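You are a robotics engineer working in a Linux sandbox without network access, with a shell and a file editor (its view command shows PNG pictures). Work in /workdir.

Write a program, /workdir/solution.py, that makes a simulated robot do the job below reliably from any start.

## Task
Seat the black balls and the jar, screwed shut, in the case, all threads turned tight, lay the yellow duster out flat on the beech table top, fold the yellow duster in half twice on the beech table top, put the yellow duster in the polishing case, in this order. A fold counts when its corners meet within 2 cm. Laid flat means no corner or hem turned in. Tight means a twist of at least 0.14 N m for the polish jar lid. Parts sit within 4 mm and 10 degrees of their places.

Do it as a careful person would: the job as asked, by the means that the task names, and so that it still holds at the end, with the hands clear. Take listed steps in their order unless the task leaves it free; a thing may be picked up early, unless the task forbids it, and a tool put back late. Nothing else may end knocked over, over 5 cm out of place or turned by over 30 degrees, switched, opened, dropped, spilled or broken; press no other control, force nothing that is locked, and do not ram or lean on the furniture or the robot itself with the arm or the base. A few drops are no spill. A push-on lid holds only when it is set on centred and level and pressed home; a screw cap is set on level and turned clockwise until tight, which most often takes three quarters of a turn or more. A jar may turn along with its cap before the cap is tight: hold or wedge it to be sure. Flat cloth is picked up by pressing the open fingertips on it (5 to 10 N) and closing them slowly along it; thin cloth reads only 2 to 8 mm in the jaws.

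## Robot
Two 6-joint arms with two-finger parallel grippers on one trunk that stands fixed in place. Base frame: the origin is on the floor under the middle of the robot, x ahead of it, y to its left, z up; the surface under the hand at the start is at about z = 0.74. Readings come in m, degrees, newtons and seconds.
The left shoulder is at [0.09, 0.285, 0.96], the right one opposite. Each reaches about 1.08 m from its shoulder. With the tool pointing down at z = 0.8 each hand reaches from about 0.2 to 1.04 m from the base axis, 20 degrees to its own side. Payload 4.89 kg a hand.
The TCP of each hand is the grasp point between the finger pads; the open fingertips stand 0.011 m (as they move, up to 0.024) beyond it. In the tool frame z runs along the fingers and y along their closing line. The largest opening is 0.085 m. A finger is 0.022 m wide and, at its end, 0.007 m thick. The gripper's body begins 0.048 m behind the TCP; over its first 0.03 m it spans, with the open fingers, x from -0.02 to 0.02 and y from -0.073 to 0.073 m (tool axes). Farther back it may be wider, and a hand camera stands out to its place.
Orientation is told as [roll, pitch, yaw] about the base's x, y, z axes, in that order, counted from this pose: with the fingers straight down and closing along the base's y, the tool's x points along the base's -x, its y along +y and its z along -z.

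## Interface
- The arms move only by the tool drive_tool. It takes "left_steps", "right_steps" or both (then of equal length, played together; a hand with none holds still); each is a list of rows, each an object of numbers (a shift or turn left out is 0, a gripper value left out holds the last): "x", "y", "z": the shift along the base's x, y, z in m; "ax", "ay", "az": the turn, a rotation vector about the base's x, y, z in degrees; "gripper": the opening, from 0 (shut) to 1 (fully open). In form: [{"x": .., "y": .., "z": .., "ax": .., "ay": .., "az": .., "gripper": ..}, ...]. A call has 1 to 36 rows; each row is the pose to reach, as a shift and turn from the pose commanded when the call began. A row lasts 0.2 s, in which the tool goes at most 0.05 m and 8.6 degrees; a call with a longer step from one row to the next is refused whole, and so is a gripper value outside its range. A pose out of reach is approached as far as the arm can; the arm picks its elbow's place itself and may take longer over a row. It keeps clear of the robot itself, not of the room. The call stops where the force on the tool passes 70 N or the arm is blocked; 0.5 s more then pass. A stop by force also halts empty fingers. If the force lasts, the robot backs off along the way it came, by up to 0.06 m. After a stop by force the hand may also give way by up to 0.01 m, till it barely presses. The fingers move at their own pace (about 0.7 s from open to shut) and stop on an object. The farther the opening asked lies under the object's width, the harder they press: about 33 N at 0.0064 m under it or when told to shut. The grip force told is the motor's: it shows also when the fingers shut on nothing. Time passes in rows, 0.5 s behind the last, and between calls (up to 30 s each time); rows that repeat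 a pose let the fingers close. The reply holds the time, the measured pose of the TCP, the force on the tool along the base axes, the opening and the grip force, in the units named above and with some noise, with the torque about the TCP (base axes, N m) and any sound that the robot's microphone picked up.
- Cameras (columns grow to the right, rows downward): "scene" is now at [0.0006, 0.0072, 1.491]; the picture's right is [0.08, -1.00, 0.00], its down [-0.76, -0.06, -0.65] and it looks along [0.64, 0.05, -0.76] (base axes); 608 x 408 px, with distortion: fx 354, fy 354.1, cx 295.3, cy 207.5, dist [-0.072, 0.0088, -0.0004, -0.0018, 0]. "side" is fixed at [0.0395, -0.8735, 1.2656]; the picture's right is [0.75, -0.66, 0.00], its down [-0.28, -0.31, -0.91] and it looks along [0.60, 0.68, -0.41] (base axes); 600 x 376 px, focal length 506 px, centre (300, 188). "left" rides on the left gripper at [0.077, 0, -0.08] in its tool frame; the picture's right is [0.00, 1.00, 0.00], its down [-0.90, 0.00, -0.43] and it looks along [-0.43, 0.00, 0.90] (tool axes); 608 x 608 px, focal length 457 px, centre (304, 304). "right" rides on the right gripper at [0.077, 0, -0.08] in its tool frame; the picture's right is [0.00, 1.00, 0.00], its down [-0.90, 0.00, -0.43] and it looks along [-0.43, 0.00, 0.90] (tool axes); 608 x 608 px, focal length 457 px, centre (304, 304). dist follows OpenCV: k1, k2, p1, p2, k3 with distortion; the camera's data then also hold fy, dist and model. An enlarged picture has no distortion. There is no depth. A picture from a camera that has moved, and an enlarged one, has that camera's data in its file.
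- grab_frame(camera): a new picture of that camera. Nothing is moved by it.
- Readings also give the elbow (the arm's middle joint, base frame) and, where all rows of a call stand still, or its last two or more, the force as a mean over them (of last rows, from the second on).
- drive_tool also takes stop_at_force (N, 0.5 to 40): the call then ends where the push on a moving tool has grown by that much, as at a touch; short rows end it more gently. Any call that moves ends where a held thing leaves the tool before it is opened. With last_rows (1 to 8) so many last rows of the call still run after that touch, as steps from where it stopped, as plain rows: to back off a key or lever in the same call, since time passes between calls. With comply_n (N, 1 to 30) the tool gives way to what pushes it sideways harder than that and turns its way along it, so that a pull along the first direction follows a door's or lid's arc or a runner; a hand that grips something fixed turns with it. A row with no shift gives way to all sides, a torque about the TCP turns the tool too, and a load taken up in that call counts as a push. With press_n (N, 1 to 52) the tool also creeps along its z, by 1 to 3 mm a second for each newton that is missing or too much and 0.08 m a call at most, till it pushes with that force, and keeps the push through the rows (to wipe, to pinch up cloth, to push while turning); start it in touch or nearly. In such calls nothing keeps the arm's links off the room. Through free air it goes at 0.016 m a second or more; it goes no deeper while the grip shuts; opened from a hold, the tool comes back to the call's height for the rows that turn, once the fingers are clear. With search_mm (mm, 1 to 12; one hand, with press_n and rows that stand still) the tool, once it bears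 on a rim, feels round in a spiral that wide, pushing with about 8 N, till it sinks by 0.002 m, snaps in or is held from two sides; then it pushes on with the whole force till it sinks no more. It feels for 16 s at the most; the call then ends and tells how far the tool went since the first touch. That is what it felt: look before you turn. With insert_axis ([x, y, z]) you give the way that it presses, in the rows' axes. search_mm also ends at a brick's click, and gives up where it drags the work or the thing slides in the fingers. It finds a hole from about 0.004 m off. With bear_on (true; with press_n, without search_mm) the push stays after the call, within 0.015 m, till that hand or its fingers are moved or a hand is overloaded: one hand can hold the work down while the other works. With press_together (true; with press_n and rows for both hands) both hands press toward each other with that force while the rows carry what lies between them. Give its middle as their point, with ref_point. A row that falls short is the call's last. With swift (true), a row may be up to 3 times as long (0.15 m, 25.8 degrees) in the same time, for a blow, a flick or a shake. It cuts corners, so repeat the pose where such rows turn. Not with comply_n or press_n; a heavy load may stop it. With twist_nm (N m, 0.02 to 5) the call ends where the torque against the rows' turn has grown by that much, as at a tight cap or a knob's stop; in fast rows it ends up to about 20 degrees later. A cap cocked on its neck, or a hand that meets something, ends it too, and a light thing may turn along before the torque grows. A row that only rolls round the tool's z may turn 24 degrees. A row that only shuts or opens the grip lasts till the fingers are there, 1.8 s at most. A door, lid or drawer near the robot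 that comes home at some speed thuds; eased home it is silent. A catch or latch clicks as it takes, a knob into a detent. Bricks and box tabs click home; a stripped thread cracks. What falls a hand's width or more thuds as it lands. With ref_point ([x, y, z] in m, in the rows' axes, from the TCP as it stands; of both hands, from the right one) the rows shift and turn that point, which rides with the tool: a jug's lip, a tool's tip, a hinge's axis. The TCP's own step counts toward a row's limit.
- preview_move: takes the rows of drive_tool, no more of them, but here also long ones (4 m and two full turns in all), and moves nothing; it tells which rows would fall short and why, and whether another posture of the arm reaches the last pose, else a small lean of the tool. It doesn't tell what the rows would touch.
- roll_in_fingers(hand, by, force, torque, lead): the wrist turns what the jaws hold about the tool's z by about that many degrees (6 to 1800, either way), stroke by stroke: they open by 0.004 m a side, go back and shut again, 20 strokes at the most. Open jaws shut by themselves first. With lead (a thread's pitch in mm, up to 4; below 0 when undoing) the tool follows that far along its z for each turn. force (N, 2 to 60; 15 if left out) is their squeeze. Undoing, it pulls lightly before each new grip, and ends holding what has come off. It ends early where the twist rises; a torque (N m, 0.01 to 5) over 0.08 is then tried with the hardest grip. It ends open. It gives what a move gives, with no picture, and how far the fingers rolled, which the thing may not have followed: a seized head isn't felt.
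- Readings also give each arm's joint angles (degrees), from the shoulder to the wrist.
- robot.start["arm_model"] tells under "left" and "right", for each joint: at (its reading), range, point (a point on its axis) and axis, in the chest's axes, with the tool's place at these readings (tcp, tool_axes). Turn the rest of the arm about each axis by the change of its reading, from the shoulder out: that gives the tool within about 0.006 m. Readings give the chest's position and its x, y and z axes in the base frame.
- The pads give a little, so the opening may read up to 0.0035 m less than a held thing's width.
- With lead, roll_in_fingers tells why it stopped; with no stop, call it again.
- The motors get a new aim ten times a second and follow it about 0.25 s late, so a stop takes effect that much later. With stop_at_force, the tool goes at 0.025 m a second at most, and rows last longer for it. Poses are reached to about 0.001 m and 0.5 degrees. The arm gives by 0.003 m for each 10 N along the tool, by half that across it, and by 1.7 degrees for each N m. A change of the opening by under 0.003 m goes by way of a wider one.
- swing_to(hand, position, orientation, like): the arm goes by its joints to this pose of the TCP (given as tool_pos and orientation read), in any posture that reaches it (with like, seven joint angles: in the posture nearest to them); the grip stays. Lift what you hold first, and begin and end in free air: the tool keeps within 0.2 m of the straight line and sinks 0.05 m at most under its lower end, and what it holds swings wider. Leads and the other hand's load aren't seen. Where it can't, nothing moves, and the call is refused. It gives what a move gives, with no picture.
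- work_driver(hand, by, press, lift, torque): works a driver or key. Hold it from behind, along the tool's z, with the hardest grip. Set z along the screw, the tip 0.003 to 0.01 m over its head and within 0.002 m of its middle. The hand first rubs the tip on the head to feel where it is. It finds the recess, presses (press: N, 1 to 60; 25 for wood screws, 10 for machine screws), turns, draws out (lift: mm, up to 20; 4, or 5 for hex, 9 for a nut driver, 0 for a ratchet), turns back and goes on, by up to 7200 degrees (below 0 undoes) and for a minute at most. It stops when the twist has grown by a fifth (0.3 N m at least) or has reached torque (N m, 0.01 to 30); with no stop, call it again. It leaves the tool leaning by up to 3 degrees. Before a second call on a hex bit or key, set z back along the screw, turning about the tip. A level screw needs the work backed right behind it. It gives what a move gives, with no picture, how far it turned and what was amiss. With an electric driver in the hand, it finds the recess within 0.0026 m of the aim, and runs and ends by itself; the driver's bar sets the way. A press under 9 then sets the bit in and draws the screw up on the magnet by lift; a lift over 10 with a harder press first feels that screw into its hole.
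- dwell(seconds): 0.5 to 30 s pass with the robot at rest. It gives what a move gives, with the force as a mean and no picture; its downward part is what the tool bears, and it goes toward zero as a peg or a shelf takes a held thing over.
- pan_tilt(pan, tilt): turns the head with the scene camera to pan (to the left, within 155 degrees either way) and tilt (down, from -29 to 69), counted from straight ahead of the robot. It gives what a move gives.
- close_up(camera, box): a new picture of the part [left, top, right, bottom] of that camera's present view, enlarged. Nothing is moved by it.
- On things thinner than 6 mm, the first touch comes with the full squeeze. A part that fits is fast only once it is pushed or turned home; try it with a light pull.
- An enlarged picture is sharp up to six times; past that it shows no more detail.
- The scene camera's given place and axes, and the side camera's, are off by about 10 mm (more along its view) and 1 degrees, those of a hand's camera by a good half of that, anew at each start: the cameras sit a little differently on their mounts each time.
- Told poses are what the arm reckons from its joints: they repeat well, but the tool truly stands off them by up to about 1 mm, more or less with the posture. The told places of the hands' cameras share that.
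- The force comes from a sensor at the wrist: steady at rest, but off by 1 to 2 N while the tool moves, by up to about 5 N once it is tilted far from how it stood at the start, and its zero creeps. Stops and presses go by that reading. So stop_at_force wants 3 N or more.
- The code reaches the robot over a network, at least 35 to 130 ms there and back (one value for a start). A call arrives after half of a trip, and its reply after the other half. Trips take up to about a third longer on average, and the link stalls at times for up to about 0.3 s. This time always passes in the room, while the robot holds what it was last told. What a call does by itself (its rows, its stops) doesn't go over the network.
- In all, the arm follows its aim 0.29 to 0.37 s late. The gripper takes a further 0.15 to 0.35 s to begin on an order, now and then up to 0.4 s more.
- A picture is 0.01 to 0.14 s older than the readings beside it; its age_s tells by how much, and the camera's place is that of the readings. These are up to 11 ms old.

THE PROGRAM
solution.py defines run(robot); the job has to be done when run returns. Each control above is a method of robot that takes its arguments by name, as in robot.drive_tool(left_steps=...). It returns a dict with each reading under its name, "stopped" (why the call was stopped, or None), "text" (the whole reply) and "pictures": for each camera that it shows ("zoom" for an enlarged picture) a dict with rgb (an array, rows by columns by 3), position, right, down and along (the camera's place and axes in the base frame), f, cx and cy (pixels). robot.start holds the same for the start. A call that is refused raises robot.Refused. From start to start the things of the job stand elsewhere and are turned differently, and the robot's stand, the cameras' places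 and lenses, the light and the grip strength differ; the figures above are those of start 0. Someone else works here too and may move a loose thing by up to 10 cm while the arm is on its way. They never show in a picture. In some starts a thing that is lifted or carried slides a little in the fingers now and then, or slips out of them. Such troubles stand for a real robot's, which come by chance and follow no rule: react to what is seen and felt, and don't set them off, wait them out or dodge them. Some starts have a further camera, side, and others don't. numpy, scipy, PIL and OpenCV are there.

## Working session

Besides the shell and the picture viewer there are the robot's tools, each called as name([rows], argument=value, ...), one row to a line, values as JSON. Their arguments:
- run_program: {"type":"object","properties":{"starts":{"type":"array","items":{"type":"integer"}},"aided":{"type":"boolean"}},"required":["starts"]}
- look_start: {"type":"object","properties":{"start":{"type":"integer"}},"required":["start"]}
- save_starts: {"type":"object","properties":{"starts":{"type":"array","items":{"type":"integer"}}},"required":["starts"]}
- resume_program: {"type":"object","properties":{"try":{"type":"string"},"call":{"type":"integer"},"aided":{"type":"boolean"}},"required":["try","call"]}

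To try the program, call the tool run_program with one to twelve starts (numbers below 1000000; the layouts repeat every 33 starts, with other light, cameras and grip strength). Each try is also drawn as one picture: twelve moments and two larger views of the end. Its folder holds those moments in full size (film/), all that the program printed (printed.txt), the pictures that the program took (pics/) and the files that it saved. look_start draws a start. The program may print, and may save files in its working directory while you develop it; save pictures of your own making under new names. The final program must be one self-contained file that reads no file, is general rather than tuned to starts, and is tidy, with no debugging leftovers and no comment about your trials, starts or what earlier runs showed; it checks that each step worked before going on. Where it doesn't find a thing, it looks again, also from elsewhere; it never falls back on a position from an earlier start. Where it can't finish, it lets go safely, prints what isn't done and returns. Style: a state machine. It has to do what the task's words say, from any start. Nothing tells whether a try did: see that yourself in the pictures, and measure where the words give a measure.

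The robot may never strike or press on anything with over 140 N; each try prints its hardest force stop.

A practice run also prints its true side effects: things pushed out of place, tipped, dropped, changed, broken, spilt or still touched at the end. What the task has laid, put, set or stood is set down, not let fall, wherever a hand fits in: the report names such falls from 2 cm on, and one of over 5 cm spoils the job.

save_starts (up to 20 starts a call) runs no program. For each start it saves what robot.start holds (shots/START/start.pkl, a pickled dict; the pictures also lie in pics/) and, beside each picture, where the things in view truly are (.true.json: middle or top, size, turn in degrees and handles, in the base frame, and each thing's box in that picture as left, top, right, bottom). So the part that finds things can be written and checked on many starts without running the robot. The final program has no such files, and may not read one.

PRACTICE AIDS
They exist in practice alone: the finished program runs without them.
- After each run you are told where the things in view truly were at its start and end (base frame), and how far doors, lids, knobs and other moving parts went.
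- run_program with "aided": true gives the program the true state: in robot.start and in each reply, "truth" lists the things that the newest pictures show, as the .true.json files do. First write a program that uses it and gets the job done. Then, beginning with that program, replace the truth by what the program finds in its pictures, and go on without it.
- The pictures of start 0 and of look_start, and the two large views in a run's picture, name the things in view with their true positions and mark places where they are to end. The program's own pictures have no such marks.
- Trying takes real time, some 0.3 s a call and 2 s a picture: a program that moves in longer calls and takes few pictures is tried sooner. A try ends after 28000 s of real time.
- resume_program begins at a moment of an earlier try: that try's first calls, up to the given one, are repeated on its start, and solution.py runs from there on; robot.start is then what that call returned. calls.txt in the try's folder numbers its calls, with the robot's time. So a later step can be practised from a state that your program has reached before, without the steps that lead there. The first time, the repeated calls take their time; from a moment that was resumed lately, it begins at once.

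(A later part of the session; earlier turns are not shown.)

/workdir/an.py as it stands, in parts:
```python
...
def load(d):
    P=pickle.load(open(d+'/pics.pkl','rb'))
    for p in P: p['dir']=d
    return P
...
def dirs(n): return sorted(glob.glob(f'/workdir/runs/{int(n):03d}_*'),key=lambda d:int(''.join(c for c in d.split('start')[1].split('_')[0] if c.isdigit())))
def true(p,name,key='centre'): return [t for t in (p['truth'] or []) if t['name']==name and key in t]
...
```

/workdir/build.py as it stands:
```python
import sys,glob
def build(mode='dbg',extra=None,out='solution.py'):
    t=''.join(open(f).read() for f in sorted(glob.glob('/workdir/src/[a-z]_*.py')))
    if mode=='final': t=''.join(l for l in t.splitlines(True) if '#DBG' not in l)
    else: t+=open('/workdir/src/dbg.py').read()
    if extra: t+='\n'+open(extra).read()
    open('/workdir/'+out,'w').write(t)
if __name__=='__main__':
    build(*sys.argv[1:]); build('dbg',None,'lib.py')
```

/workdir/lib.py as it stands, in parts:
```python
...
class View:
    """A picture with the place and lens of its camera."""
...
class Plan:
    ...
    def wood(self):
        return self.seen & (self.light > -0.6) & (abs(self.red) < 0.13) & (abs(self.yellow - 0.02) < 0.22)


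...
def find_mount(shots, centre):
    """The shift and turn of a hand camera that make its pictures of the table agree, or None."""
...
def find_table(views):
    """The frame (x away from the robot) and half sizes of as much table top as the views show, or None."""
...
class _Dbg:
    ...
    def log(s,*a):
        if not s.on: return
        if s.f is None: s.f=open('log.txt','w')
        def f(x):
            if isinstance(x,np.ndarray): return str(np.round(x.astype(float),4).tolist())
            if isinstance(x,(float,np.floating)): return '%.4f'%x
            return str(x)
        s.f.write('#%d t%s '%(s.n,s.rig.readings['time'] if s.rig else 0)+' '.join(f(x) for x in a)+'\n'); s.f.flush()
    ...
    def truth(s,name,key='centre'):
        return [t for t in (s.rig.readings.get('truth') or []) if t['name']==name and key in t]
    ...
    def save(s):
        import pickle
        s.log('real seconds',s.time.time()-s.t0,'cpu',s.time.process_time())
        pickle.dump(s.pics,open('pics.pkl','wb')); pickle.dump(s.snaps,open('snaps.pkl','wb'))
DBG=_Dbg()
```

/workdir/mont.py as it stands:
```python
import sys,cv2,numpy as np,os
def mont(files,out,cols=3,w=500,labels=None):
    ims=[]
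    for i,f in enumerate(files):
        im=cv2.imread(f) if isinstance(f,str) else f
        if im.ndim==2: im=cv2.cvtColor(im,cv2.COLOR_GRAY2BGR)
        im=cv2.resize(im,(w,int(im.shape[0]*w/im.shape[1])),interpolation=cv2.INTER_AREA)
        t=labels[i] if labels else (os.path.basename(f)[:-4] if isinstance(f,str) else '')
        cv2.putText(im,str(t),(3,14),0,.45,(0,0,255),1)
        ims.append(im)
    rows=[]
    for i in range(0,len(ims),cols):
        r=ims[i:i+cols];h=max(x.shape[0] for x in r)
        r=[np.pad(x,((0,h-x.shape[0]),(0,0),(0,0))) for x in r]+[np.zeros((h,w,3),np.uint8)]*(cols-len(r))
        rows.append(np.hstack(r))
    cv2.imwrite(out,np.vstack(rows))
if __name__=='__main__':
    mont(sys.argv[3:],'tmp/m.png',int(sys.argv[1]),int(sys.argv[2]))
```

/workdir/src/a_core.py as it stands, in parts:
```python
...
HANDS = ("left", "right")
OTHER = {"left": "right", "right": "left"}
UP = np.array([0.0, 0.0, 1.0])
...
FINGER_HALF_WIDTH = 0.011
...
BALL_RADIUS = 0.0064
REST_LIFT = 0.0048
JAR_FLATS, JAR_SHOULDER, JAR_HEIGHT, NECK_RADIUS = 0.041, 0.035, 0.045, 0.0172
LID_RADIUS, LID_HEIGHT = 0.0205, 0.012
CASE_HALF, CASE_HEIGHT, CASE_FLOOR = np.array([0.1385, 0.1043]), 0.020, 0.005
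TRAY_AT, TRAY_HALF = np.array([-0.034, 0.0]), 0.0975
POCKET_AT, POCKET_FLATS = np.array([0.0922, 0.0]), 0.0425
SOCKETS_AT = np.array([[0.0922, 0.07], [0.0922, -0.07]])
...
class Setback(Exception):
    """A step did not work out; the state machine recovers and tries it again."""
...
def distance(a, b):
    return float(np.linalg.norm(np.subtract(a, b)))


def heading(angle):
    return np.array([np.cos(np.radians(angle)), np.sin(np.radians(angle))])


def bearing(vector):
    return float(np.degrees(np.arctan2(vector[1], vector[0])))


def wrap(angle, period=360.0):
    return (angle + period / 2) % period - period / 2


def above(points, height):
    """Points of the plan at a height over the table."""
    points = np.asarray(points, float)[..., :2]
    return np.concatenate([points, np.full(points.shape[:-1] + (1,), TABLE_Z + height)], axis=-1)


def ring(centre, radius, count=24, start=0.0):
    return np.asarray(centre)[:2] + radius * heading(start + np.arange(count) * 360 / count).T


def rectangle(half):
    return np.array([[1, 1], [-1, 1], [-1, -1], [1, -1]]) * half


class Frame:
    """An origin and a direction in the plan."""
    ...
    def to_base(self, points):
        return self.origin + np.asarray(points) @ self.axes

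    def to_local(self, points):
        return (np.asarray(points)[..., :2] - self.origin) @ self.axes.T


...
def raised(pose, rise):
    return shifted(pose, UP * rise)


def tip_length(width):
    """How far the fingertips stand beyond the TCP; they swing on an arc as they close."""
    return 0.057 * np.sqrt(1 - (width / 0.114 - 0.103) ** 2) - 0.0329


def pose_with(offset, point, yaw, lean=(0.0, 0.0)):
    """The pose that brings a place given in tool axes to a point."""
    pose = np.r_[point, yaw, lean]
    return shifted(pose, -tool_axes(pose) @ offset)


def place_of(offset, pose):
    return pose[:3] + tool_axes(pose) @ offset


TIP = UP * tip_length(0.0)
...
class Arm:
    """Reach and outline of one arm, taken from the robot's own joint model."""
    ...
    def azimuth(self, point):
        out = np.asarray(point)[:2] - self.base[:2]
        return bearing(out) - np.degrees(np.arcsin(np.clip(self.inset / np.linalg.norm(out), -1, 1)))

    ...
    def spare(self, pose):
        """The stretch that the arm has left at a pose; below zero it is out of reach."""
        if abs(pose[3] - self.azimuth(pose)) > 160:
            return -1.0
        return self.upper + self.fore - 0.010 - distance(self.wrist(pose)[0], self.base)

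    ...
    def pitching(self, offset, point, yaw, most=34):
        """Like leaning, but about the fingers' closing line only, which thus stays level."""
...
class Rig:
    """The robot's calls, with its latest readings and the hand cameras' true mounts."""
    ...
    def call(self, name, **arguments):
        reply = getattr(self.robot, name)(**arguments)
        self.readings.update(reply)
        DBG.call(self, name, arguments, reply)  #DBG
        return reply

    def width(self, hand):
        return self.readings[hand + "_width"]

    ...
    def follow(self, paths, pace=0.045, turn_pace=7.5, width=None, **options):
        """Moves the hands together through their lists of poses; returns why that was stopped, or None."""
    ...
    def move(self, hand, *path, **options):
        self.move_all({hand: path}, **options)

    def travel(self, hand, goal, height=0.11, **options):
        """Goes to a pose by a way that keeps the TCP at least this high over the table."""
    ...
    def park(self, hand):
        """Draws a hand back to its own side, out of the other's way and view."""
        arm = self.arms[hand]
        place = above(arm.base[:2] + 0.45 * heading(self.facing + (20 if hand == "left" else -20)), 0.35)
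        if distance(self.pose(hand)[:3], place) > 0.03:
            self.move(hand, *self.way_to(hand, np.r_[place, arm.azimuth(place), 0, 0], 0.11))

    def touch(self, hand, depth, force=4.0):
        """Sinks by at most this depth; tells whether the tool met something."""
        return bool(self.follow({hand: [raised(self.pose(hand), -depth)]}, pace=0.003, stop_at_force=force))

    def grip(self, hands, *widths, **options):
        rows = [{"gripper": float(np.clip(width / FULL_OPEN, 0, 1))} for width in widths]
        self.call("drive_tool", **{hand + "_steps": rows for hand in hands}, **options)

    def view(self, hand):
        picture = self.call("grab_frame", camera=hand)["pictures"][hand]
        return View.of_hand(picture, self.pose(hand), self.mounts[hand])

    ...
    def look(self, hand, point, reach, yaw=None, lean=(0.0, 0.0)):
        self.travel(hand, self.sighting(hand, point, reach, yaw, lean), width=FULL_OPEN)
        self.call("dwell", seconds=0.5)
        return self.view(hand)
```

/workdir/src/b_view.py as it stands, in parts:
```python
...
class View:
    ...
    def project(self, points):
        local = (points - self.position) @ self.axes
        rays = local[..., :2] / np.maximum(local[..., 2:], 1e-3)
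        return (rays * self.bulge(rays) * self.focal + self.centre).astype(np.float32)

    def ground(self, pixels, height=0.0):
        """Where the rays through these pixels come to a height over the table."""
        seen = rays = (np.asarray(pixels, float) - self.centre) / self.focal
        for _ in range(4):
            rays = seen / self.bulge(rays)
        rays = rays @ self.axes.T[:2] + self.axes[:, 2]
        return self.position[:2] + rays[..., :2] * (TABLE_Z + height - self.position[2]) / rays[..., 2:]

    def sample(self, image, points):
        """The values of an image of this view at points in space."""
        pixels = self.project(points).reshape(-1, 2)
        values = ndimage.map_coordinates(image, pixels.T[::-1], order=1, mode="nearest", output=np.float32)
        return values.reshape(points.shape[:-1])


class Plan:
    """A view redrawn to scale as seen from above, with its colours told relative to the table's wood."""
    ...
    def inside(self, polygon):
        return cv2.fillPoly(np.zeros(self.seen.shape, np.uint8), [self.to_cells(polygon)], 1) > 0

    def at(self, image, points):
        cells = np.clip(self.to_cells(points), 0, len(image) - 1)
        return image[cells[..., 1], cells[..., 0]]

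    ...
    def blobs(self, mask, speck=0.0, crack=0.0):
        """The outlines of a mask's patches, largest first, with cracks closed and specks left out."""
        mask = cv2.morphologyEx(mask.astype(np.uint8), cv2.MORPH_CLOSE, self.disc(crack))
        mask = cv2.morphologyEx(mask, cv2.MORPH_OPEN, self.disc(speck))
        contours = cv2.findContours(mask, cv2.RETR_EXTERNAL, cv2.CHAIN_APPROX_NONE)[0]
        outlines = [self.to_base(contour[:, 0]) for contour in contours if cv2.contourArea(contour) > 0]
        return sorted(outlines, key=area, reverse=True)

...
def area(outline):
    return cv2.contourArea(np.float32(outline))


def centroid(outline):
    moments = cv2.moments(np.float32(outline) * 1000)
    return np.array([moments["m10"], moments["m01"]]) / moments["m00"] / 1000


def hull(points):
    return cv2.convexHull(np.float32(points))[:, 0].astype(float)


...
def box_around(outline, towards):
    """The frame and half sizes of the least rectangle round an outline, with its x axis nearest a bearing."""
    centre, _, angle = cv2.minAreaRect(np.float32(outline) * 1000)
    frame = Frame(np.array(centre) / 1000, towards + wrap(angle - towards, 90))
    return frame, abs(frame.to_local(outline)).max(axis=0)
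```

View /workdir/tmp/m.png

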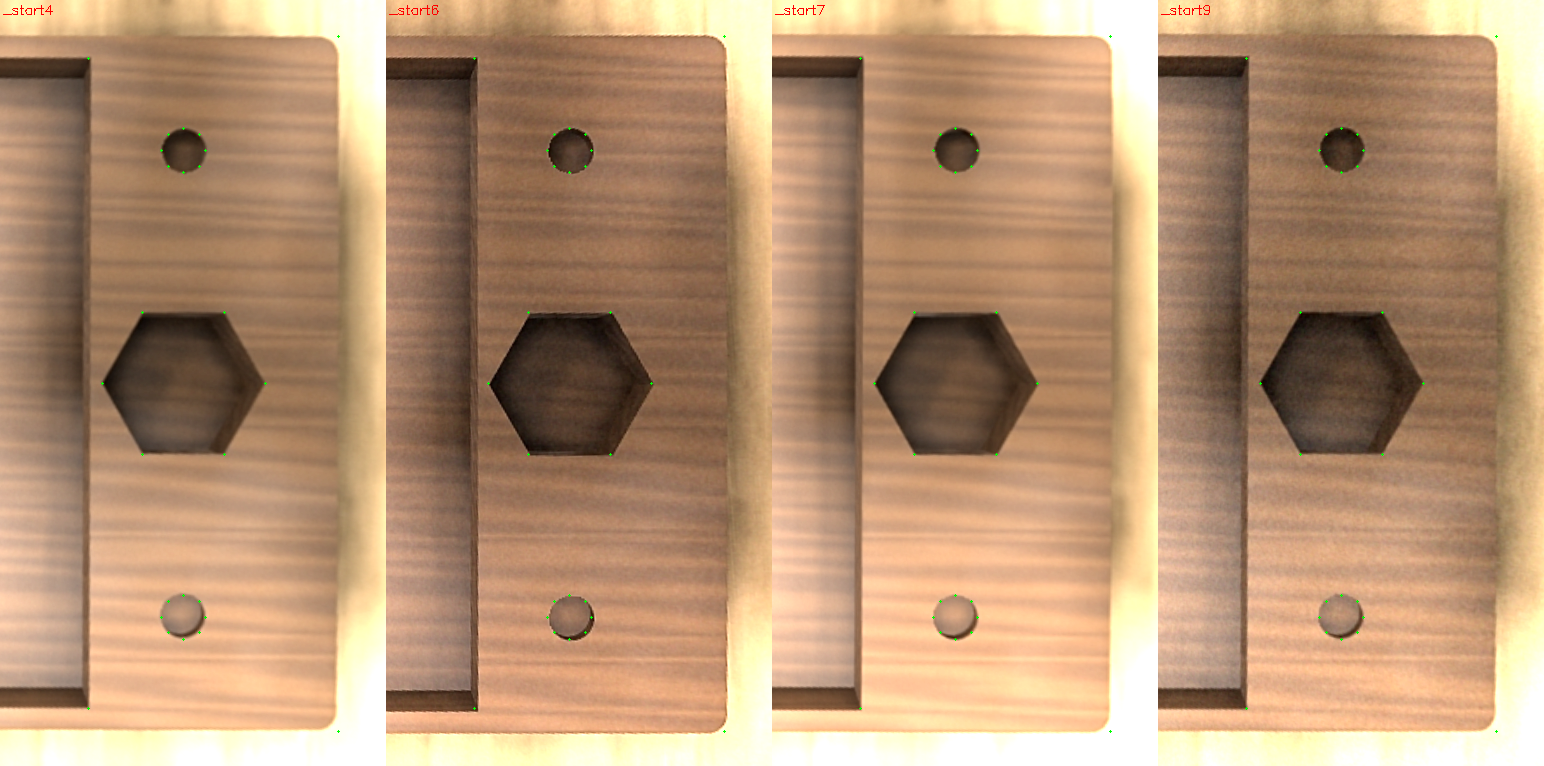

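```bash
cd /workdir && python3 - <<'E'
s=open('src/a_core.py').read()
s=s.replace("JAR_FLATS, JAR_SHOULDER, JAR_HEIGHT, NECK_RADIUS = 0.041, 0.035, 0.045, 0.0172","JAR_FLATS, JAR_SHOULDER, JAR_HEIGHT, POLISH_RADIUS = 0.0415, 0.034, 0.045, 0.0147")
open('src/a_core.py','w').write(s)
E
cat > src/d_parts.py <<'E'


# ---------------------------------------------------------------- the case and the parts in pictures

def hexagon(centre, flats, corner_bearing):
    return ring(centre, flats / np.sqrt(3), 6, corner_bearing)


def rim_contrast(view, case, spread):
    """How much lighter the picture is just outside the case's rims than just inside them."""
    def rims(grown):
        figures = (rectangle(CASE_HALF + grown), TRAY_AT + rectangle(TRAY_HALF + grown),
                   hexagon(POCKET_AT, POCKET_FLATS + 2 * grown, 0))
        sides = [np.linspace(a, b, 30)[2:-2] for figure in figures for a, b in zip(figure, np.roll(figure, 1, axis=0))]
        return above(case.to_base(np.vstack(sides)), CASE_HEIGHT)

    outer, inner = rims(spread), rims(-spread)
    shown = view.shows(outer) & view.shows(inner)
    step = np.log((view.sample(outer) + 8) / (view.sample(inner) + 8))
    return np.tanh(np.maximum(step[shown], 0) / 0.6).sum() / max(shown.sum(), 60)


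def fit_case(view, case):
    """The case's frame near a rough one, and how clearly its rims show there."""
    def moved(change):
        return Frame(case.origin + change[:2] / 1000, case.angle + change[2] / 2)

    change = np.zeros(3)
    for spread in (0.003, 0.0012, 0.0006):
        simplex = change + np.vstack([np.zeros(3), np.eye(3)]) * spread * 600
        change = minimize(lambda trial: -rim_contrast(view, moved(trial), spread), change, method="Nelder-Mead",
                          options={"initial_simplex": simplex, "xatol": 0.05, "fatol": 0.001}).x
    return moved(change), rim_contrast(view, moved(change), 0.0012)


def find_case(view, table):
    """The case's frame, with x toward its pocket, if a view shows all of it; else None."""
    plan = Plan(view, table.origin, 0.7, 0.002, CASE_HEIGHT)
    walnut = plan.seen & (plan.light < -0.55) & (abs(plan.red - 0.14) < 0.16) & (abs(plan.yellow + 0.02) < 0.18)
    for outline in plan.blobs(walnut, speck=0.014, crack=0.006):
        box, half = box_around(outline, table.angle)
        if abs(np.sort(half)[::-1] - CASE_HALF).max() < 0.015:
            lengthwise = box.angle + 90 * (half[1] > half[0])
            case, clarity = max((fit_case(view, Frame(box.origin, wrap(lengthwise + turn))) for turn in (0, 180)),
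                                key=lambda fit: fit[1])
            DBG.log("case", case.origin, case.angle, clarity)  #DBG
            if clarity > 0.25:
                return case
    return None


def ball_mask(plan):
    return (plan.light < -1.0) & (plan.red + plan.yellow < -0.25) & (plan.red > -0.55)


def polish_mask(plan):
    return (plan.light > -0.9) & (abs(plan.red - 0.04) < 0.125) & (plan.yellow < -0.15)


def lid_mask(plan):
    return plan.red > 0.33


# A part is found by a round mark of one colour: its mask, its radius, and how high over the part's foot it lies.
# The fingers take the part where it has this width, with their tips at this height over its foot.
Part = namedtuple("Part", "name mask radius mark height width tips")
BALL = Part("ball", ball_mask, BALL_RADIUS, BALL_RADIUS, 2 * BALL_RADIUS, 2 * BALL_RADIUS, 0.0018)
JAR = Part("jar", polish_mask, POLISH_RADIUS, JAR_HEIGHT, JAR_HEIGHT, JAR_FLATS, 0.019)
LID = Part("lid", lid_mask, LID_RADIUS, LID_HEIGHT / 2, LID_HEIGHT, 2 * LID_RADIUS, 0.0025)


def find_marks(view, part, centre, half, foot=0.0):
    """The places, nearest the centre first, where a view shows such a part, if its foot is at this height."""
    plan = Plan(view, centre, half, min(half / 250, 0.001), foot + part.mark)
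    places = []
    for outline in plan.blobs(plan.seen & part.mask(plan), speck=0.5 * part.radius, crack=0.002):
        size = np.sqrt(area(outline) / np.pi)
        place = centroid(outline)
        spokes = np.linalg.norm(outline - place, axis=1)
        if 0.75 < size / part.radius < 1.35 and spokes.min() > 0.55 * spokes.max():
            around = ring(place, 1.15 * size + 0.001)
            walled = plan.at((plan.red < -0.08) & (plan.light > -0.9), around).mean() > 0.6
            if plan.at(plan.seen, around).all() and (walled or part is not JAR):
                places.append(place)
    return sorted(places, key=lambda place: distance(place, centre[:2]))


def on_rest(view, place):
    """Whether a ball lies on the green rest."""
    plan = Plan(view, place, 0.03, 0.001, BALL_RADIUS)
    return plan.at(plan.red < -0.55, ring(place, 0.012)).mean() > 0.5


def jar_corner(view, place, foot=0.0):
    """The bearing of one of the six corners of the jar."""
    plan = Plan(view, place, 0.05, 0.0003, foot + JAR_SHOULDER)
    pale = np.clip(-(plan.yellow + 0.12) / 0.08, -1, 1)

    def agreement(angle):
        edges = np.vstack([above(hexagon(place, JAR_FLATS, angle), foot + height) for height in (0, JAR_SHOULDER)])
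        return pale[plan.inside(hull(view.ground(view.project(edges), foot + JAR_SHOULDER)))].sum()

    return float(np.argmax(ndimage.gaussian_filter1d([agreement(angle) for angle in range(60)], 2.0, mode="wrap")))
E
python3 - <<'E'
s=open('/workdir/src/b_view.py').read()
s=s.replace('''    def sample(self, image, points):
        """The values of an image of this view at points in space."""
        pixels = self.project(points).reshape(-1, 2)
        values = ndimage.map_coordinates(image, pixels.T[::-1], order=1, mode="nearest", output=np.float32)
        return values.reshape(points.shape[:-1])
''','''    def shows(self, points):
        pixels = self.project(points)
        return ((pixels >= 0) & (pixels <= np.array(self.rgb.shape[1::-1]) - 1)).all(axis=-1)

    def sample(self, points):
        """The picture's green at a list of points in space."""
        return ndimage.map_coordinates(self.rgb[..., 1], self.project(points).T[::-1], order=1, output=np.float32)
''')
open('/workdir/src/b_view.py','w').write(s)
E
python3 build.py dbg && cat > tmp/a.py <<'E'
from an import *
import time
np.set_printoptions(precision=1,suppress=True,linewidth=200)
for d in dirs(5):
    P=load(d);S=[p for p in P if p['tag']=='survey'];out=[]
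    table,half=find_table([view(p) for p in S])
    T={}
    for p in P[:20]:
        for n in('black ball','polish jar','polish jar lid','polishing case'):
            for t in true(p,n): T.setdefault(n,{})[tuple(t['centre'][:2])]=t
    err=lambda n,x:min((1000*(x-np.array(k)) for k in T[n]),key=np.linalg.norm)
    t0=time.time()
    for p in S+[p for p in P if p['tag']=='case'][:1]:
        c=find_case(view(p),table)
        if c: case=c;out+=['C',err('polishing case',c.origin),round(c.angle,1),round(float(rim_contrast(view(p),c,.0012)),2)]
    c,q=fit_case(view([p for p in P if p['tag']=='case'][1]),case);out+=['F',err('polishing case',c.origin),round(c.angle,1),round(float(q),2),'\n   ']
    for part,n in((BALL,'black ball'),(JAR,'polish jar'),(LID,'polish jar lid')):
        out.append(part.name)
        for p in S:
            out+=[int(np.linalg.norm(err(n,x))) for x in find_marks(view(p),part,view(p).ground([304,226]),.45) if (abs(table.to_local(x))<half).all()]
        for p in P:
            if p['tag']==n:
                v=view(p);x=find_marks(v,part,v.ground([304,226],part.mark),.1)
                if not x: out.append('MISS');continue
                out.append(err(n,x[0]))
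                if part is BALL and on_rest(v,x[0]): out.append('rest')
                if part is JAR: out.append(wrap(jar_corner(v,x[0])-30-list(T[n].values())[0]['yaw'],60))
    print(d[-7:],*out,round(time.time()-t0,1))
E
python3 - < tmp/a.py
```

```text
_start4 C [-2.6  0.3] -0.3 0.48 C [-0.3 -0.3] 0.2 0.55 C [-0.  -0.7] 0.2 0.72 F [ 0.  -0.4] 0.1 0.73 
    ball MISS MISS jar 1 [ 0.3 -0.7] -1.0 lid 2 0 [1.2 0.1] 2.8
_start6 C [ 0.7 -0.2] -0.1 0.68 C [0.4 0.1] -0.1 0.76 F [0.8 0.3] -0.1 0.73 
    ball MISS MISS jar 0 [ 0.3 -0. ] 0.0 lid 0 [ 1.1 -0.8] 2.4
_start7 C [-0.1  0. ] 0.2 0.58 C [-0.2  0.2] 0.1 0.73 F [ 0.3 -0.3] 0.2 0.74 
    ball MISS MISS jar [0.9 0.8] 0.0 lid 1 0 [1.3 0.4] 2.7
_start9 C [-1.2 -0.2] 0.1 0.58 C [-0.4 -0.1] 0.1 0.73 F [ 0.1 -0.4] 0.1 0.75 
    ball MISS MISS jar 1 1 [-0.3  0. ] 1.0 lid 2 1 [1. 1.] 2.8
start10 C [-7.   6.9] -44.9 0.29 C [-0.2 -0.3] -45.0 0.73 F [-0.3 -0.6] -45.0 0.75 
    ball [100.3 -90.6] MISS jar 0 0 [-0.4 -0.8] -1.0 lid 0 [ 0.4 -1.4] 2.4
start17 C [-3.8 -0.4] -0.4 0.47 C [-0.4  0.4] 0.3 0.6 C [-0.1  0.3] 0.3 0.73 F [ 0.5 -0.6] 0.4 0.75 
    ball MISS MISS jar 1 0 [1.  0.1] 0.0 lid 2 0 [2.  0.1] 2.4
start18 C [-1.1  0.6] 0.3 0.51 C [-0.2  0.4] 0.4 0.68 F [-0.5 -0.4] 0.4 0.73 
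    ball MISS MISS jar 0 [-0.7  0. ] 0.0 lid 2 [ 1.1 -0.6] 2.5
start19 C [-2.1  2.3] -0.1 0.44 C [-0.1  1.6] 0.0 0.69 C [0.1 1. ] -0.0 0.77 F [-0.   0.7] -0.0 0.73 
    ball MISS MISS jar 0 0 [ 0.  -0.2] 0.0 lid 1 [ 0.6 -0.7] 3.1
start20 C [-0.7 -0.1] -0.4 0.67 C [-0.4  0.2] -0.3 0.75 F [0.1 0.8] -0.3 0.79 
    ball MISS jar 1 1 [-0.2 -0. ] 0.0 lid 3 2 [1.5 1. ] 2.8
start24 C [-10.4   0.5] -0.0 0.29 C [-0.6 -0.2] -0.1 0.73 F [-0.6 -0.3] -0.0 0.76 
    ball MISS MISS jar 0 0 [-0.8 -0.1] -1.0 lid 0 0 [ 0.3 -0.4] 2.9
start25 C [0.4 0.4] 0.3 0.6 C [0.5 0.2] 0.3 0.72 F [ 0.3 -0.4] 0.3 0.75 
    ball MISS [-37. -57.] jar 0 [-0.1  0.2] -1.0 lid 2 [ 1.4 -1.2] 2.8
start28 C [-1.4 -2. ] -0.0 0.57 C [ 0.9 -0.3] -0.2 0.65 C [-0.   0.2] -0.1 0.78 F [-0.2  0.6] -0.3 0.73 
    ball [-0.5  0.1] MISS jar 1 0 [-0.4 -0.1] 0.0 lid 1 [ 1.5 -1.1] 3.0
```

```bash
cd /workdir && cat > tmp/b.py <<'E'
from an import *
ims=[];lab=[]
for d in dirs(5)[:8]:
    P=load(d)
    for n,part,h in(('black ball',BALL,.015),('polish jar lid',LID,.035)):
        p=[p for p in P if p['tag']==n][0];v=view(p);c=v.ground([304,226],part.mark);pl=Plan(v,c,h,h/100,part.mark)
        ims+=[pl.rgb[...,::-1].copy(),(part.mask(pl)*255).astype('u1')];lab+=[d[-7:],'']
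mont(ims,'tmp/m.png',8,150,lab)
a=cv2.imread('tmp/m.png')
S=[view(p).rgb[...,::-1].copy() for p in load(dirs(5)[2]) if p['tag']=='survey'];mont(S,'tmp/m2.png',3,400,['']*3)
cv2.imwrite('tmp/m.png',np.vstack([a,cv2.imread('tmp/m2.png')]))
E
python3 - < tmp/b.py
```

```text
(no output)
```

View /workdir/tmp/m.png

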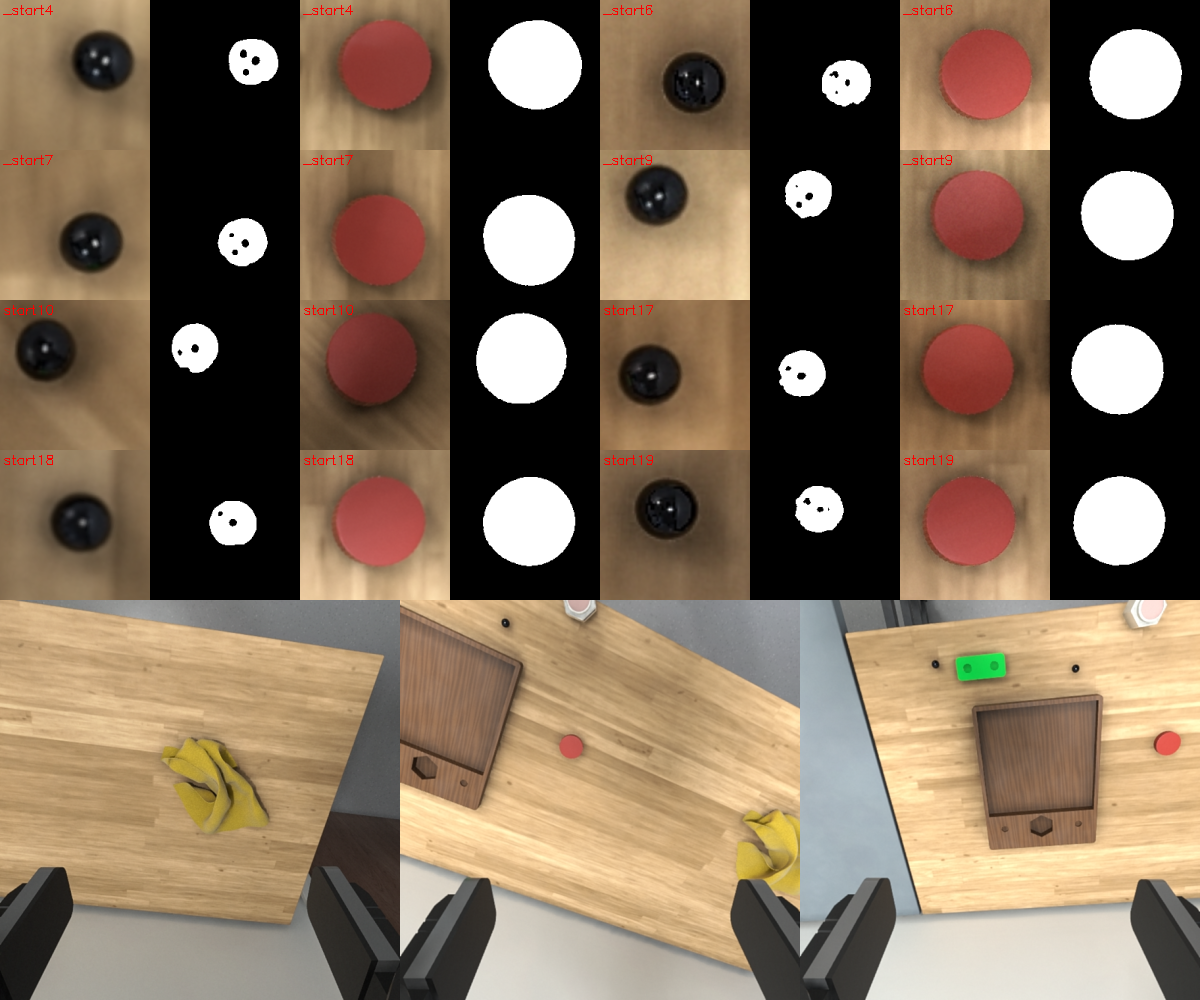

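```bash
cd /workdir && python3 - <<'E'
s=open('src/d_parts.py').read()
s=s.replace("    return (plan.light < -1.0) & (plan.red + plan.yellow < -0.25) & (plan.red > -0.55)","    return ndimage.binary_fill_holes((plan.light < -0.8) & (plan.red + plan.yellow < -0.2) & (plan.red > -0.5))")
s=s.replace('BALL = Part("ball", ball_mask, BALL_RADIUS, BALL_RADIUS,','BALL = Part("ball", ball_mask, 0.0052, 0.008,')
s=s.replace('LID_RADIUS, LID_HEIGHT / 2,','LID_RADIUS, 0.0105,')
s=s.replace("0.75 < size / part.radius < 1.35","0.7 < size / part.radius < 1.35")
open('src/d_parts.py','w').write(s)
E
python3 build.py dbg; python3 - < tmp/a.py | grep ball; grep -h -i -E "moved|slid|slip|someone" runs/00*/*.txt | sort | uniq -c | sort -rn | head; ls runs/005_start4; cat runs/005_start4/printed.txt | tail -20
```

```text
    ball [-0.1  0.1] [-0.3 -0.9] jar 1 [ 0.3 -0.7] -1.0 lid 3 0 [-0.1 -0. ] 2.9
    ball 0 [ 0.1 -0.6] [ 0.8 -0.6] jar 0 [ 0.3 -0. ] 0.0 lid 1 [-0.  -0.1] 2.4
    ball [-0.2  0. ] [ 0.1 -0.4] jar [0.9 0.8] 0.0 lid 0 2 [ 0.  -0.2] 2.3
    ball [-0.2 -0.6] [0.1 0.4] jar 1 1 [-0.3  0. ] 1.0 lid 2 1 [-0.2  0.6] 2.3
    ball [-0.1 -0.9] [-0.4 -0. ] jar 0 0 [-0.4 -0.8] -1.0 lid 0 [-0.4 -0.3] 2.6
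    ball [0.5 0. ] [0.9 0.4] jar 1 0 [1.  0.1] 0.0 lid 2 0 [ 0.8 -0.1] 3.2
    ball [-0.2 -0.4] [-1.  -0.4] jar 0 [-0.7  0. ] 0.0 lid 1 [-0.2 -0.2] 2.4
    ball 1 [ 0.3 -0.5] [-0.6 -0. ] jar 0 0 [ 0.  -0.2] 0.0 lid 2 [-0.5 -0.2] 2.4
    ball [0.3 0.2] jar 1 1 [-0.2 -0. ] 0.0 lid 2 2 [0.1 0.8] 2.5
    ball [-0.3 -0.5] [-0.8 -0.2] jar 0 0 [-0.8 -0.1] -1.0 lid 1 0 [-1.  -0.1] 2.7
    ball [ 0.2 -0.6] [0.3 0. ] jar 0 [-0.1  0.2] -1.0 lid 1 [ 0.2 -0.8] 2.9
    ball [-0.9  0.1] [ 0.1 -0.2] jar 1 0 [-0.4 -0.1] 0.0 lid 0 [ 0.3 -0.7] 2.5
calls.txt
film
film.png
log.txt
pics
pics.pkl
printed.txt
snaps.pkl
solution.py
```

```bash
cd /workdir && python3 - <<'E'
s=open('src/d_parts.py').read()
s=s.replace("    return ndimage.binary_fill_holes((plan.light < -0.8) & (plan.red + plan.yellow < -0.2) & (plan.red > -0.5))",
"""    ground = ndimage.grey_closing(plan.light, size=int(0.02 / plan.scale))
    black = (plan.light < -0.8) & (plan.red + plan.yellow < -0.2) & (plan.red > -0.5)
    return ndimage.binary_fill_holes(black | (ground > -0.5) & (plan.light < ground - 0.7))""")
s=s.replace('0.0052, 0.008,','0.0057, 0.007,')
open('src/d_parts.py','w').write(s)
E
python3 build.py dbg; python3 - < tmp/a.py | grep ball; cat > tmp/c.py <<'E'
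from an import *
st=pickle.load(open('shots/0/start.pkl','rb'));chest=np.array(st['chest position'])
arms={h:Arm(st['arm_model'][h],chest) for h in HANDS}
def pitch(h,p,z):
    a=arms[h];q=a.pitching(TIP,above(p,z),a.azimuth(p),60);return 99 if q is None else int(round(np.linalg.norm(q[4:])))
for s in range(33):
    T={}
    for f in glob.glob(f'shots/{s}/pics/*.true.json'):
        J=json.load(open(f));J=J if isinstance(J,list) else J['things']
        for t in J:
            if 'centre' in t: T[t['name'],tuple(t['centre'])]=t
    c=[t for (n,_),t in T.items() if n=='polishing case'][0];case=Frame(c['centre'][:2],c['yaw']+90);pk=case.to_base(POCKET_AT)
    print(s,'pocket',pitch('right',pk,.04),pitch('left',pk,.04),[(n.split()[-1]+('R' if t['centre'][2]==.751 else ''),pitch('right',t['centre'],0),pitch('left',t['centre'],0)) for (n,_),t in T.items() if n in('black ball','polish jar','polish jar lid') and (pitch('right',t['centre'],0) or t['centre'][2]==.751)])
E
python3 - < tmp/c.py | grep -v "pocket 0 .*\[\]"
```

```text
    ball 2 0 0 [-0.1  0.2] [-0.5 -0.7] jar 1 [ 0.3 -0.7] -1.0 lid 3 0 [-0.1 -0. ] 3.3
    ball 0 0 1 [-0.  -0.6] [ 0.7 -0.6] jar 0 [ 0.3 -0. ] 0.0 lid 1 [-0.  -0.1] 3.0
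    ball 1 0 0 [-0.3  0.1] [ 0.1 -0.2] jar [0.9 0.8] 0.0 lid 0 2 [ 0.  -0.2] 2.6
    ball 2 0 0 [-0.4 -0.4] [0.2 0.5] jar 1 1 [-0.3  0. ] 1.0 lid 2 1 [-0.2  0.6] 2.4
    ball 1 [ 0.1 -0.7] [-0.2  0.2] jar 0 0 [-0.4 -0.8] -1.0 lid 0 [-0.4 -0.3] 3.0
    ball 3 5 0 0 [0.3 0.2] [1.2 0.4] jar 1 0 [1.  0.1] 0.0 lid 2 0 [ 0.8 -0.1] 3.0
    ball 0 1 1 1 [-0.4 -0.3] [-0.9 -0.3] jar 0 [-0.7  0. ] 0.0 lid 1 [-0.2 -0.2] 2.5
    ball 2 0 1 [ 0.1 -0.4] [-0.5 -0. ] jar 0 0 [ 0.  -0.2] 0.0 lid 2 [-0.5 -0.2] 3.5
    ball 405 0 1 1 [0.1 0.3] jar 1 1 [-0.2 -0. ] 0.0 lid 2 2 [0.1 0.8] 2.8
    ball 0 0 [-0.4 -0.2] [-0.8  0. ] jar 0 0 [-0.8 -0.1] -1.0 lid 1 0 [-1.  -0.1] 3.1
    ball 1 1 [-0.  -0.4] [0.1 0.1] jar 0 [-0.1  0.2] -1.0 lid 1 [ 0.2 -0.8] 3.4
    ball 1 1 0 [-0.7  0.1] [ 0.4 -0.1] jar 1 0 [-0.4 -0.1] 0.0 lid 0 [ 0.3 -0.7] 3.2
1 pocket 0 20 [('ballR', 0, 0)]Traceback (most recent call last):
  File "<stdin>", line 12, in <module>
IndexError: list index out of range
```

```bash
cd /workdir && sed -i "s/    c=\[t for (n,_),t in T.items() if n=='polishing case'\]\[0\];/    c=[t for (n,_),t in T.items() if n=='polishing case']\n    if not c: print(s,'nocase');continue\n    c=c[0];/" tmp/c.py; python3 - < tmp/c.py | grep -v "pocket 0 .*\[\]"
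```

```text
1 pocket 0 20 [('ballR', 0, 0)]
3 nocase
10 nocase
12 pocket 0 42 [('ballR', 0, 0)]
13 nocase
20 pocket 6 52 []
31 pocket 16 99 []
```

```bash
cd /workdir && cp src/g_job.py tmp/g_job_old.py && cat > src/f_bench.py <<'E'


# ---------------------------------------------------------------- looking about

class Bench:
    """What is known of the table and the case, and the ways to look at them."""

    def __init__(self, rig):
        self.rig = rig
        self.table = self.half = self.case = None
        self.views = []
        self.calibrated = set()

    def find_table(self, attempt):
        rig = self.rig
        views = [View(rig.robot.start["pictures"]["scene"])]
        if attempt:
            for pan in (-50, 50, 0):
                rig.call("pan_tilt", pan=pan, tilt=58 - 8 * attempt)
                views.append(View(rig.call("grab_frame", camera="scene")["pictures"]["scene"]))
        found = find_table(views)
        if found is None:
            raise Setback("the table is not in sight")
        self.table, self.half = found
        rig.facing = self.table.angle

    def on_table(self, point, margin):
        """The nearest point that lies this far inside the table's edges."""
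        limit = self.half - margin
        return self.table.to_base(np.clip(self.table.to_local(point), -limit, limit))

    def calibrate(self, attempt):
        """Finds how each hand camera sits, from the grain of the table seen from five sides."""
        rig = self.rig
        for hand in [hand for hand in HANDS if hand not in self.calibrated]:
            arm = rig.arms[hand]
            way = heading(bearing(self.table.origin - arm.base[:2]) + 15 * (0, 1, -1)[attempt % 3])
            spot = above(self.on_table(arm.base[:2] + (0.55 + 0.04 * attempt) * way, 0.14), 0.0)
            out = arm.azimuth(spot)
            shots = []
            for turn, reach, lean in ((0, 0.36, (0, 0)), (-75, 0.28, (0, 12)), (0, 0.27, (-15, 0)),
                                      (10, 0.30, (14, 0)), (75, 0.28, (0, -12))):
                view = rig.look(hand, spot, reach, out + turn, Frame((0, 0), out).to_base(lean))
                shots.append((view.picture, rig.pose(hand)))
            mount = find_mount(shots, spot)
            if mount is None:
                raise Setback(f"the {hand} camera's pictures do not agree")
            rig.mounts[hand] = mount
            self.calibrated.add(hand)

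    def nearer_hand(self, point):
        return min(HANDS, key=lambda hand: distance(self.rig.arms[hand].base[:2], point[:2]))

    def overview(self, point, reach=0.5, hand=None, turn=0.0):
        hand = hand or self.nearer_hand(point)
        self.rig.park(OTHER[hand])
        return self.rig.look(hand, above(point, 0.0), reach, self.rig.arms[hand].azimuth(point) + turn)

    def survey(self, attempt=0):
        """Takes pictures of the whole table top, and finds its edges and the case in them."""
        spots = np.array([[-0.4, 0.55], [-0.4, -0.05], [-0.4, -0.6]]) + 0.15 * heading(120 * attempt) * (attempt > 0)
        self.views = [self.overview(spot, 0.55) for spot in self.table.to_base(spots * self.half)]
        self.table, self.half = find_table(self.views) or (self.table, self.half)
        self.case = next(filter(None, (find_case(view, self.table) for view in self.views[::-1])), None)
        if self.case is None:
            raise Setback("the case is not in sight")

    def search_views(self):
        """Yields views of the table: those at hand, then new ones, then closer ones from other sides."""
        yield from self.views[::-1]
        self.survey()
        yield from self.views[::-1]
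        for along, depth in itertools.product(np.linspace(-0.8, 0.8, 5), (-0.55, 0.4)):
            yield self.overview(self.table.to_base(self.half * (depth, along)), 0.36, turn=60 * np.sign(depth))

    def see_case(self, hand=None, turn=0.0):
        """Measures the case anew; returns a close view of its seats."""
        for _ in range(2):
            view = self.overview(self.case.to_base(POCKET_AT - (0.015, 0)), 0.26, hand, turn)
            case, clarity = fit_case(view, self.case)
            DBG.log("case", case.origin, case.angle, clarity); DBG.pics[-1]["tag"] = "case"  #DBG
            if clarity > 0.45:
                self.case = case
                return view
            self.survey()
        raise Setback("the case's rims do not show")
E
cat > src/g_parts.py <<'E'


# ---------------------------------------------------------------- balls, jar and lid

Grasp = namedtuple("Grasp", "hand yaw seat_yaw pitch")


class Packer:
    """Seats the balls and the jar in the case and screws the lid on."""

    def __init__(self, bench):
        self.bench, self.rig = bench, bench.rig

    def seats(self, part):
        return self.bench.case.to_base(SOCKETS_AT if part is BALL else [POCKET_AT])

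    def free_seats(self, view, part):
        return [seat for seat in self.seats(part)
                if all(distance(place, seat) > 0.003 for place in find_marks(view, part, seat, 0.04, part.seated))]

    def loose(self, view, part, centre, half):
        """The places, as (x, y, height of the foot), of such parts that are not in their seats."""
        bench, places = self.bench, []
        for seen in find_marks(view, part, centre, half):
            pixel = view.project(above(seen, part.mark))
            local = bench.case.to_local(view.ground(pixel, CASE_HEIGHT + part.mark))
            if (abs(local - TRAY_AT) < TRAY_HALF).all():
                foot = CASE_FLOOR
            elif (abs(local) < CASE_HALF).all():
                foot = CASE_HEIGHT
            else:
                foot = REST_LIFT if part is BALL and on_rest(view, seen) else 0.0
            place = view.ground(pixel, foot + part.mark)
            in_seat = cdist([view.ground(pixel, part.seated + part.mark)], self.seats(part)).min() < 0.003
            if not in_seat and distance(bench.on_table(place, 0.0), place) < 0.01:
                places.append(np.r_[place, foot])
        return places

    def find(self, part):
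        """A loose part's place, with a close view of it."""
        bench = self.bench
        for wide in bench.search_views():
            for rough in self.loose(wide, part, wide.ground(wide.centre), 0.5):
                view = bench.overview(rough, 0.26)
                DBG.pics[-1]["tag"] = "find " + part.name  #DBG
                places = self.loose(view, part, rough, 0.14)
                if places:
                    return places[0], view
        raise Setback(f"no loose {part.name} is in sight")

    @staticmethod
    def holding(part, place, yaw, pitch):
        """The pose in which the fingers hold a part whose foot is at this place."""
        tips = part.tips + FINGER_HALF_WIDTH * np.sin(np.radians(abs(pitch)))
        return pose_with(UP * tip_length(part.width), above(place, place[2] + tips), yaw, pitch * heading(yaw))

    def plan_grasp(self, part, place, seat, view):
        """The grasp that has room for the fingers and reaches both the part and its seat with the least pitch."""
        plan = Plan(view, place, 0.1, 0.001, place[2] + 0.006)
        body = np.vstack([above(ring(place, part.width * 0.58 + 0.004), place[2] + rise) for rise in (0, part.height)])
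        others = ~plan.wood() & plan.seen & ~plan.inside(hull(view.ground(view.project(body), place[2] + 0.006)))
        room = ndimage.distance_transform_edt(~ndimage.binary_opening(others, iterations=2)) * plan.scale
        corner, step = (jar_corner(view, place[:2], place[2]), 60) if part is JAR else (0.0, 15)
        choices = []
        for hand, arm in self.rig.arms.items():
            seat_yaw = self.bench.case.angle + 60 * round(wrap(arm.azimuth(seat) - self.bench.case.angle) / 60)
            for turn in wrap(corner + np.arange(0, 360, step) - arm.azimuth(place)):
                yaw = arm.azimuth(place) + turn
                stations = [(place, yaw)] + [(seat, seat_yaw + swing * (part is LID)) for swing in (-30, 30)]
                pitch = next((pitch for pitch in range(0, 31, 2) if all(
                    arm.spare(raised(self.holding(part, *station, pitch), rise)) >= 0
                    for station in stations for rise in (0, 0.05))), None)
                if pitch is not None and abs(turn) < 120:
                    fingers = Frame(place[:2], yaw).to_base([(x, side * (part.width / 2 + y)) for x in (-0.01, 0.01)
                                                             for y in (0.008, 0.02, 0.03) for side in (1, -1)])
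                    cost = pitch / 10 + abs(turn) / 120 + distance(arm.base[:2], seat[:2])
                    choices.append((cost - 200 * min(plan.at(room, fingers).min(), 0.012), Grasp(hand, yaw, seat_yaw, pitch)))
        if not choices:
            raise Setback(f"the {part.name} is out of reach")
        return min(choices)[1]

    def pick(self, part, seat):
        rig = self.rig
        place, view = self.find(part)
        grasp = self.plan_grasp(part, place, seat, view)
        hand, opening = grasp.hand, part.width + 0.016
        DBG.log("grasp", part.name, place, grasp)  #DBG
        rig.travel(hand, raised(self.holding(part, place, grasp.yaw, grasp.pitch), 0.05), width=opening)
        places = self.loose(rig.view(hand), part, place, 0.06)
        DBG.pics[-1]["tag"] = "hover " + part.name; DBG.log("hover", *places)  #DBG
        if not places or distance(places[0], place) > 0.004:
            raise Setback(f"the {part.name} is no longer where it was seen")
        pose = self.holding(part, places[0], grasp.yaw, grasp.pitch)
        rig.move(hand, raised(pose, 0.035 if part is JAR else 0.018), pace=0.02)
        rig.move(hand, pose, pace=0.005, stop_at_force=6)
        rig.grip([hand], part.width + 0.006, part.width, part.width - 0.006, part.width - 0.006)
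        self.check_hold(hand, part)
        rig.view(hand); DBG.pics[-1]["tag"] = "held " + part.name  #DBG
        return grasp

    def check_hold(self, hand, part):
        if not -0.0045 < self.rig.width(hand) - part.width < 0.003:
            raise Setback(f"the {part.name} is not held as it should be")

    def bring(self, part, seat, rim):
        """Picks a part up and carries it, low over what lies in the way, to just over its seat's rim."""
        rig = self.rig
        grasp = self.pick(part, np.r_[seat, rim])
        start, goal = rig.pose(grasp.hand), self.holding(part, np.r_[seat, rim + 0.008], grasp.seat_yaw, grasp.pitch)
        level = max(start[2] + 0.055, goal[2] + 0.005)
        rig.move(grasp.hand, raised(start, level - start[2]), raised(goal, level - goal[2]), goal, pace=0.025)
        self.check_hold(grasp.hand, part)
        rig.view(grasp.hand); DBG.pics[-1]["tag"] = "brought " + part.name  #DBG
        return grasp

    def leave(self, hand, part):
        rig = self.rig
        rig.grip([hand], part.width + 0.004, part.width + 0.014)
        rig.move(hand, raised(rig.pose(hand), 0.04), pace=0.02)

    def seat_balls(self):
        """Seats one ball; tells whether both were in already."""
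        free = self.free_seats(self.bench.see_case(), BALL)
        if free:
            hand = self.bring(BALL, free[0], CASE_HEIGHT).hand
            self.rig.touch(hand, 0.016)
            self.leave(hand, BALL)
        return not free

    def seat_jar(self):
        """Seats the jar; tells whether it was in already."""
        rig = self.rig
        free = self.free_seats(self.bench.see_case(), JAR)
        if free:
            grasp = self.bring(JAR, free[0], CASE_HEIGHT)
            hand, home = grasp.hand, self.holding(JAR, np.r_[free[0], JAR.seated], grasp.seat_yaw, grasp.pitch)
            rig.touch(hand, 0.03)
            DBG.log("jar over home", rig.pose(hand)[:3] - home[:3])  #DBG
            if rig.pose(hand)[2] > home[2] + 0.004:
                rig.call("drive_tool", **{hand + "_steps": [{"z": 0.0}] * 4}, press_n=10, search_mm=5, insert_axis=[0, 0, -1])
                DBG.log("jar over home", rig.pose(hand)[:3] - home[:3])  #DBG
            self.leave(hand, JAR)
        return not free
E
python3 - <<'E'
s=open('/workdir/src/d_parts.py').read()
s=s.replace('height width tips")','height width tips seated")').replace("0.0018)","0.0018, 0.013)").replace("0.019)","0.019, 0.005)").replace("0.0025)","0.0025, 0.04)")
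open('/workdir/src/d_parts.py','w').write(s)
E
rm src/g_job.py
cat > exp/e4.py <<'E'
def run(robot):
    rig=Rig(robot); DBG.rig=rig; DBG.on=True; b=Bench(rig); p=Packer(b)
    def T(tag):
        rig.view('right'); DBG.pics[-1]['tag']=tag
        for n in('black ball','polish jar','polish jar lid','polishing case'):
            for t in DBG.truth(n): DBG.log('TRUE',tag,{k:v for k,v in t.items() if k not in('box','size')})
    try:
        b.find_table(0); b.calibrate(0); DBG.tag='survey'; b.survey(); DBG.tag=''
        for f in (p.seat_balls,p.seat_balls,p.seat_jar,lambda:(b.see_case(),p.bring(LID,p.seats(LID)[0],.05))[1]):
            for i in range(3):
                try: g=f(); break
                except Setback as e:
                    DBG.log('SETBACK',e); print(e); rig.grip(['right'],.06); rig.follow({'right':[raised(rig.pose('right'),.05)]})
        h=g.hand; DBG.log('LIDSTART',g); rig.touch(h,0.03); T('set')
        if g.pitch==0 and int(b.table.origin[0]*1000)%2:
            rig.call('roll_in_fingers',hand=h,by=720,lead=3,torque=0.22); T('rolled')
        else:
            c=place_of(UP*tip_length(LID.width),rig.pose(h))
            for k in range(10):
                z=place_of(UP*tip_length(LID.width),rig.pose(h))[2]; y0=rig.pose(h)[3]
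                P=lambda y:pose_with(UP*tip_length(LID.width),np.r_[c[:2],z],y,g.pitch*heading(y))
                st=rig.follow({h:[P(y) for y in np.linspace(y0,g.seat_yaw-30,13)[1:]]},press_n=5,insert_axis=[0,0,-1],twist_nm=0.2)
                T('stroke')
                if st: rig.call('dwell',seconds=1); DBG.log(rig.readings[h+'_ft_torque']); break
                z=place_of(UP*tip_length(LID.width),rig.pose(h))[2]+.001
                rig.grip([h],.051); rig.follow({h:[P(y) for y in np.linspace(g.seat_yaw-30,g.seat_yaw+30,9)[1:]]}); rig.grip([h],.041,.035)
        p.leave(h,LID); b.see_case(); T('end')
    finally: DBG.save()
E
python3 build.py dbg exp/e4.py
```

```text
(no output)
```

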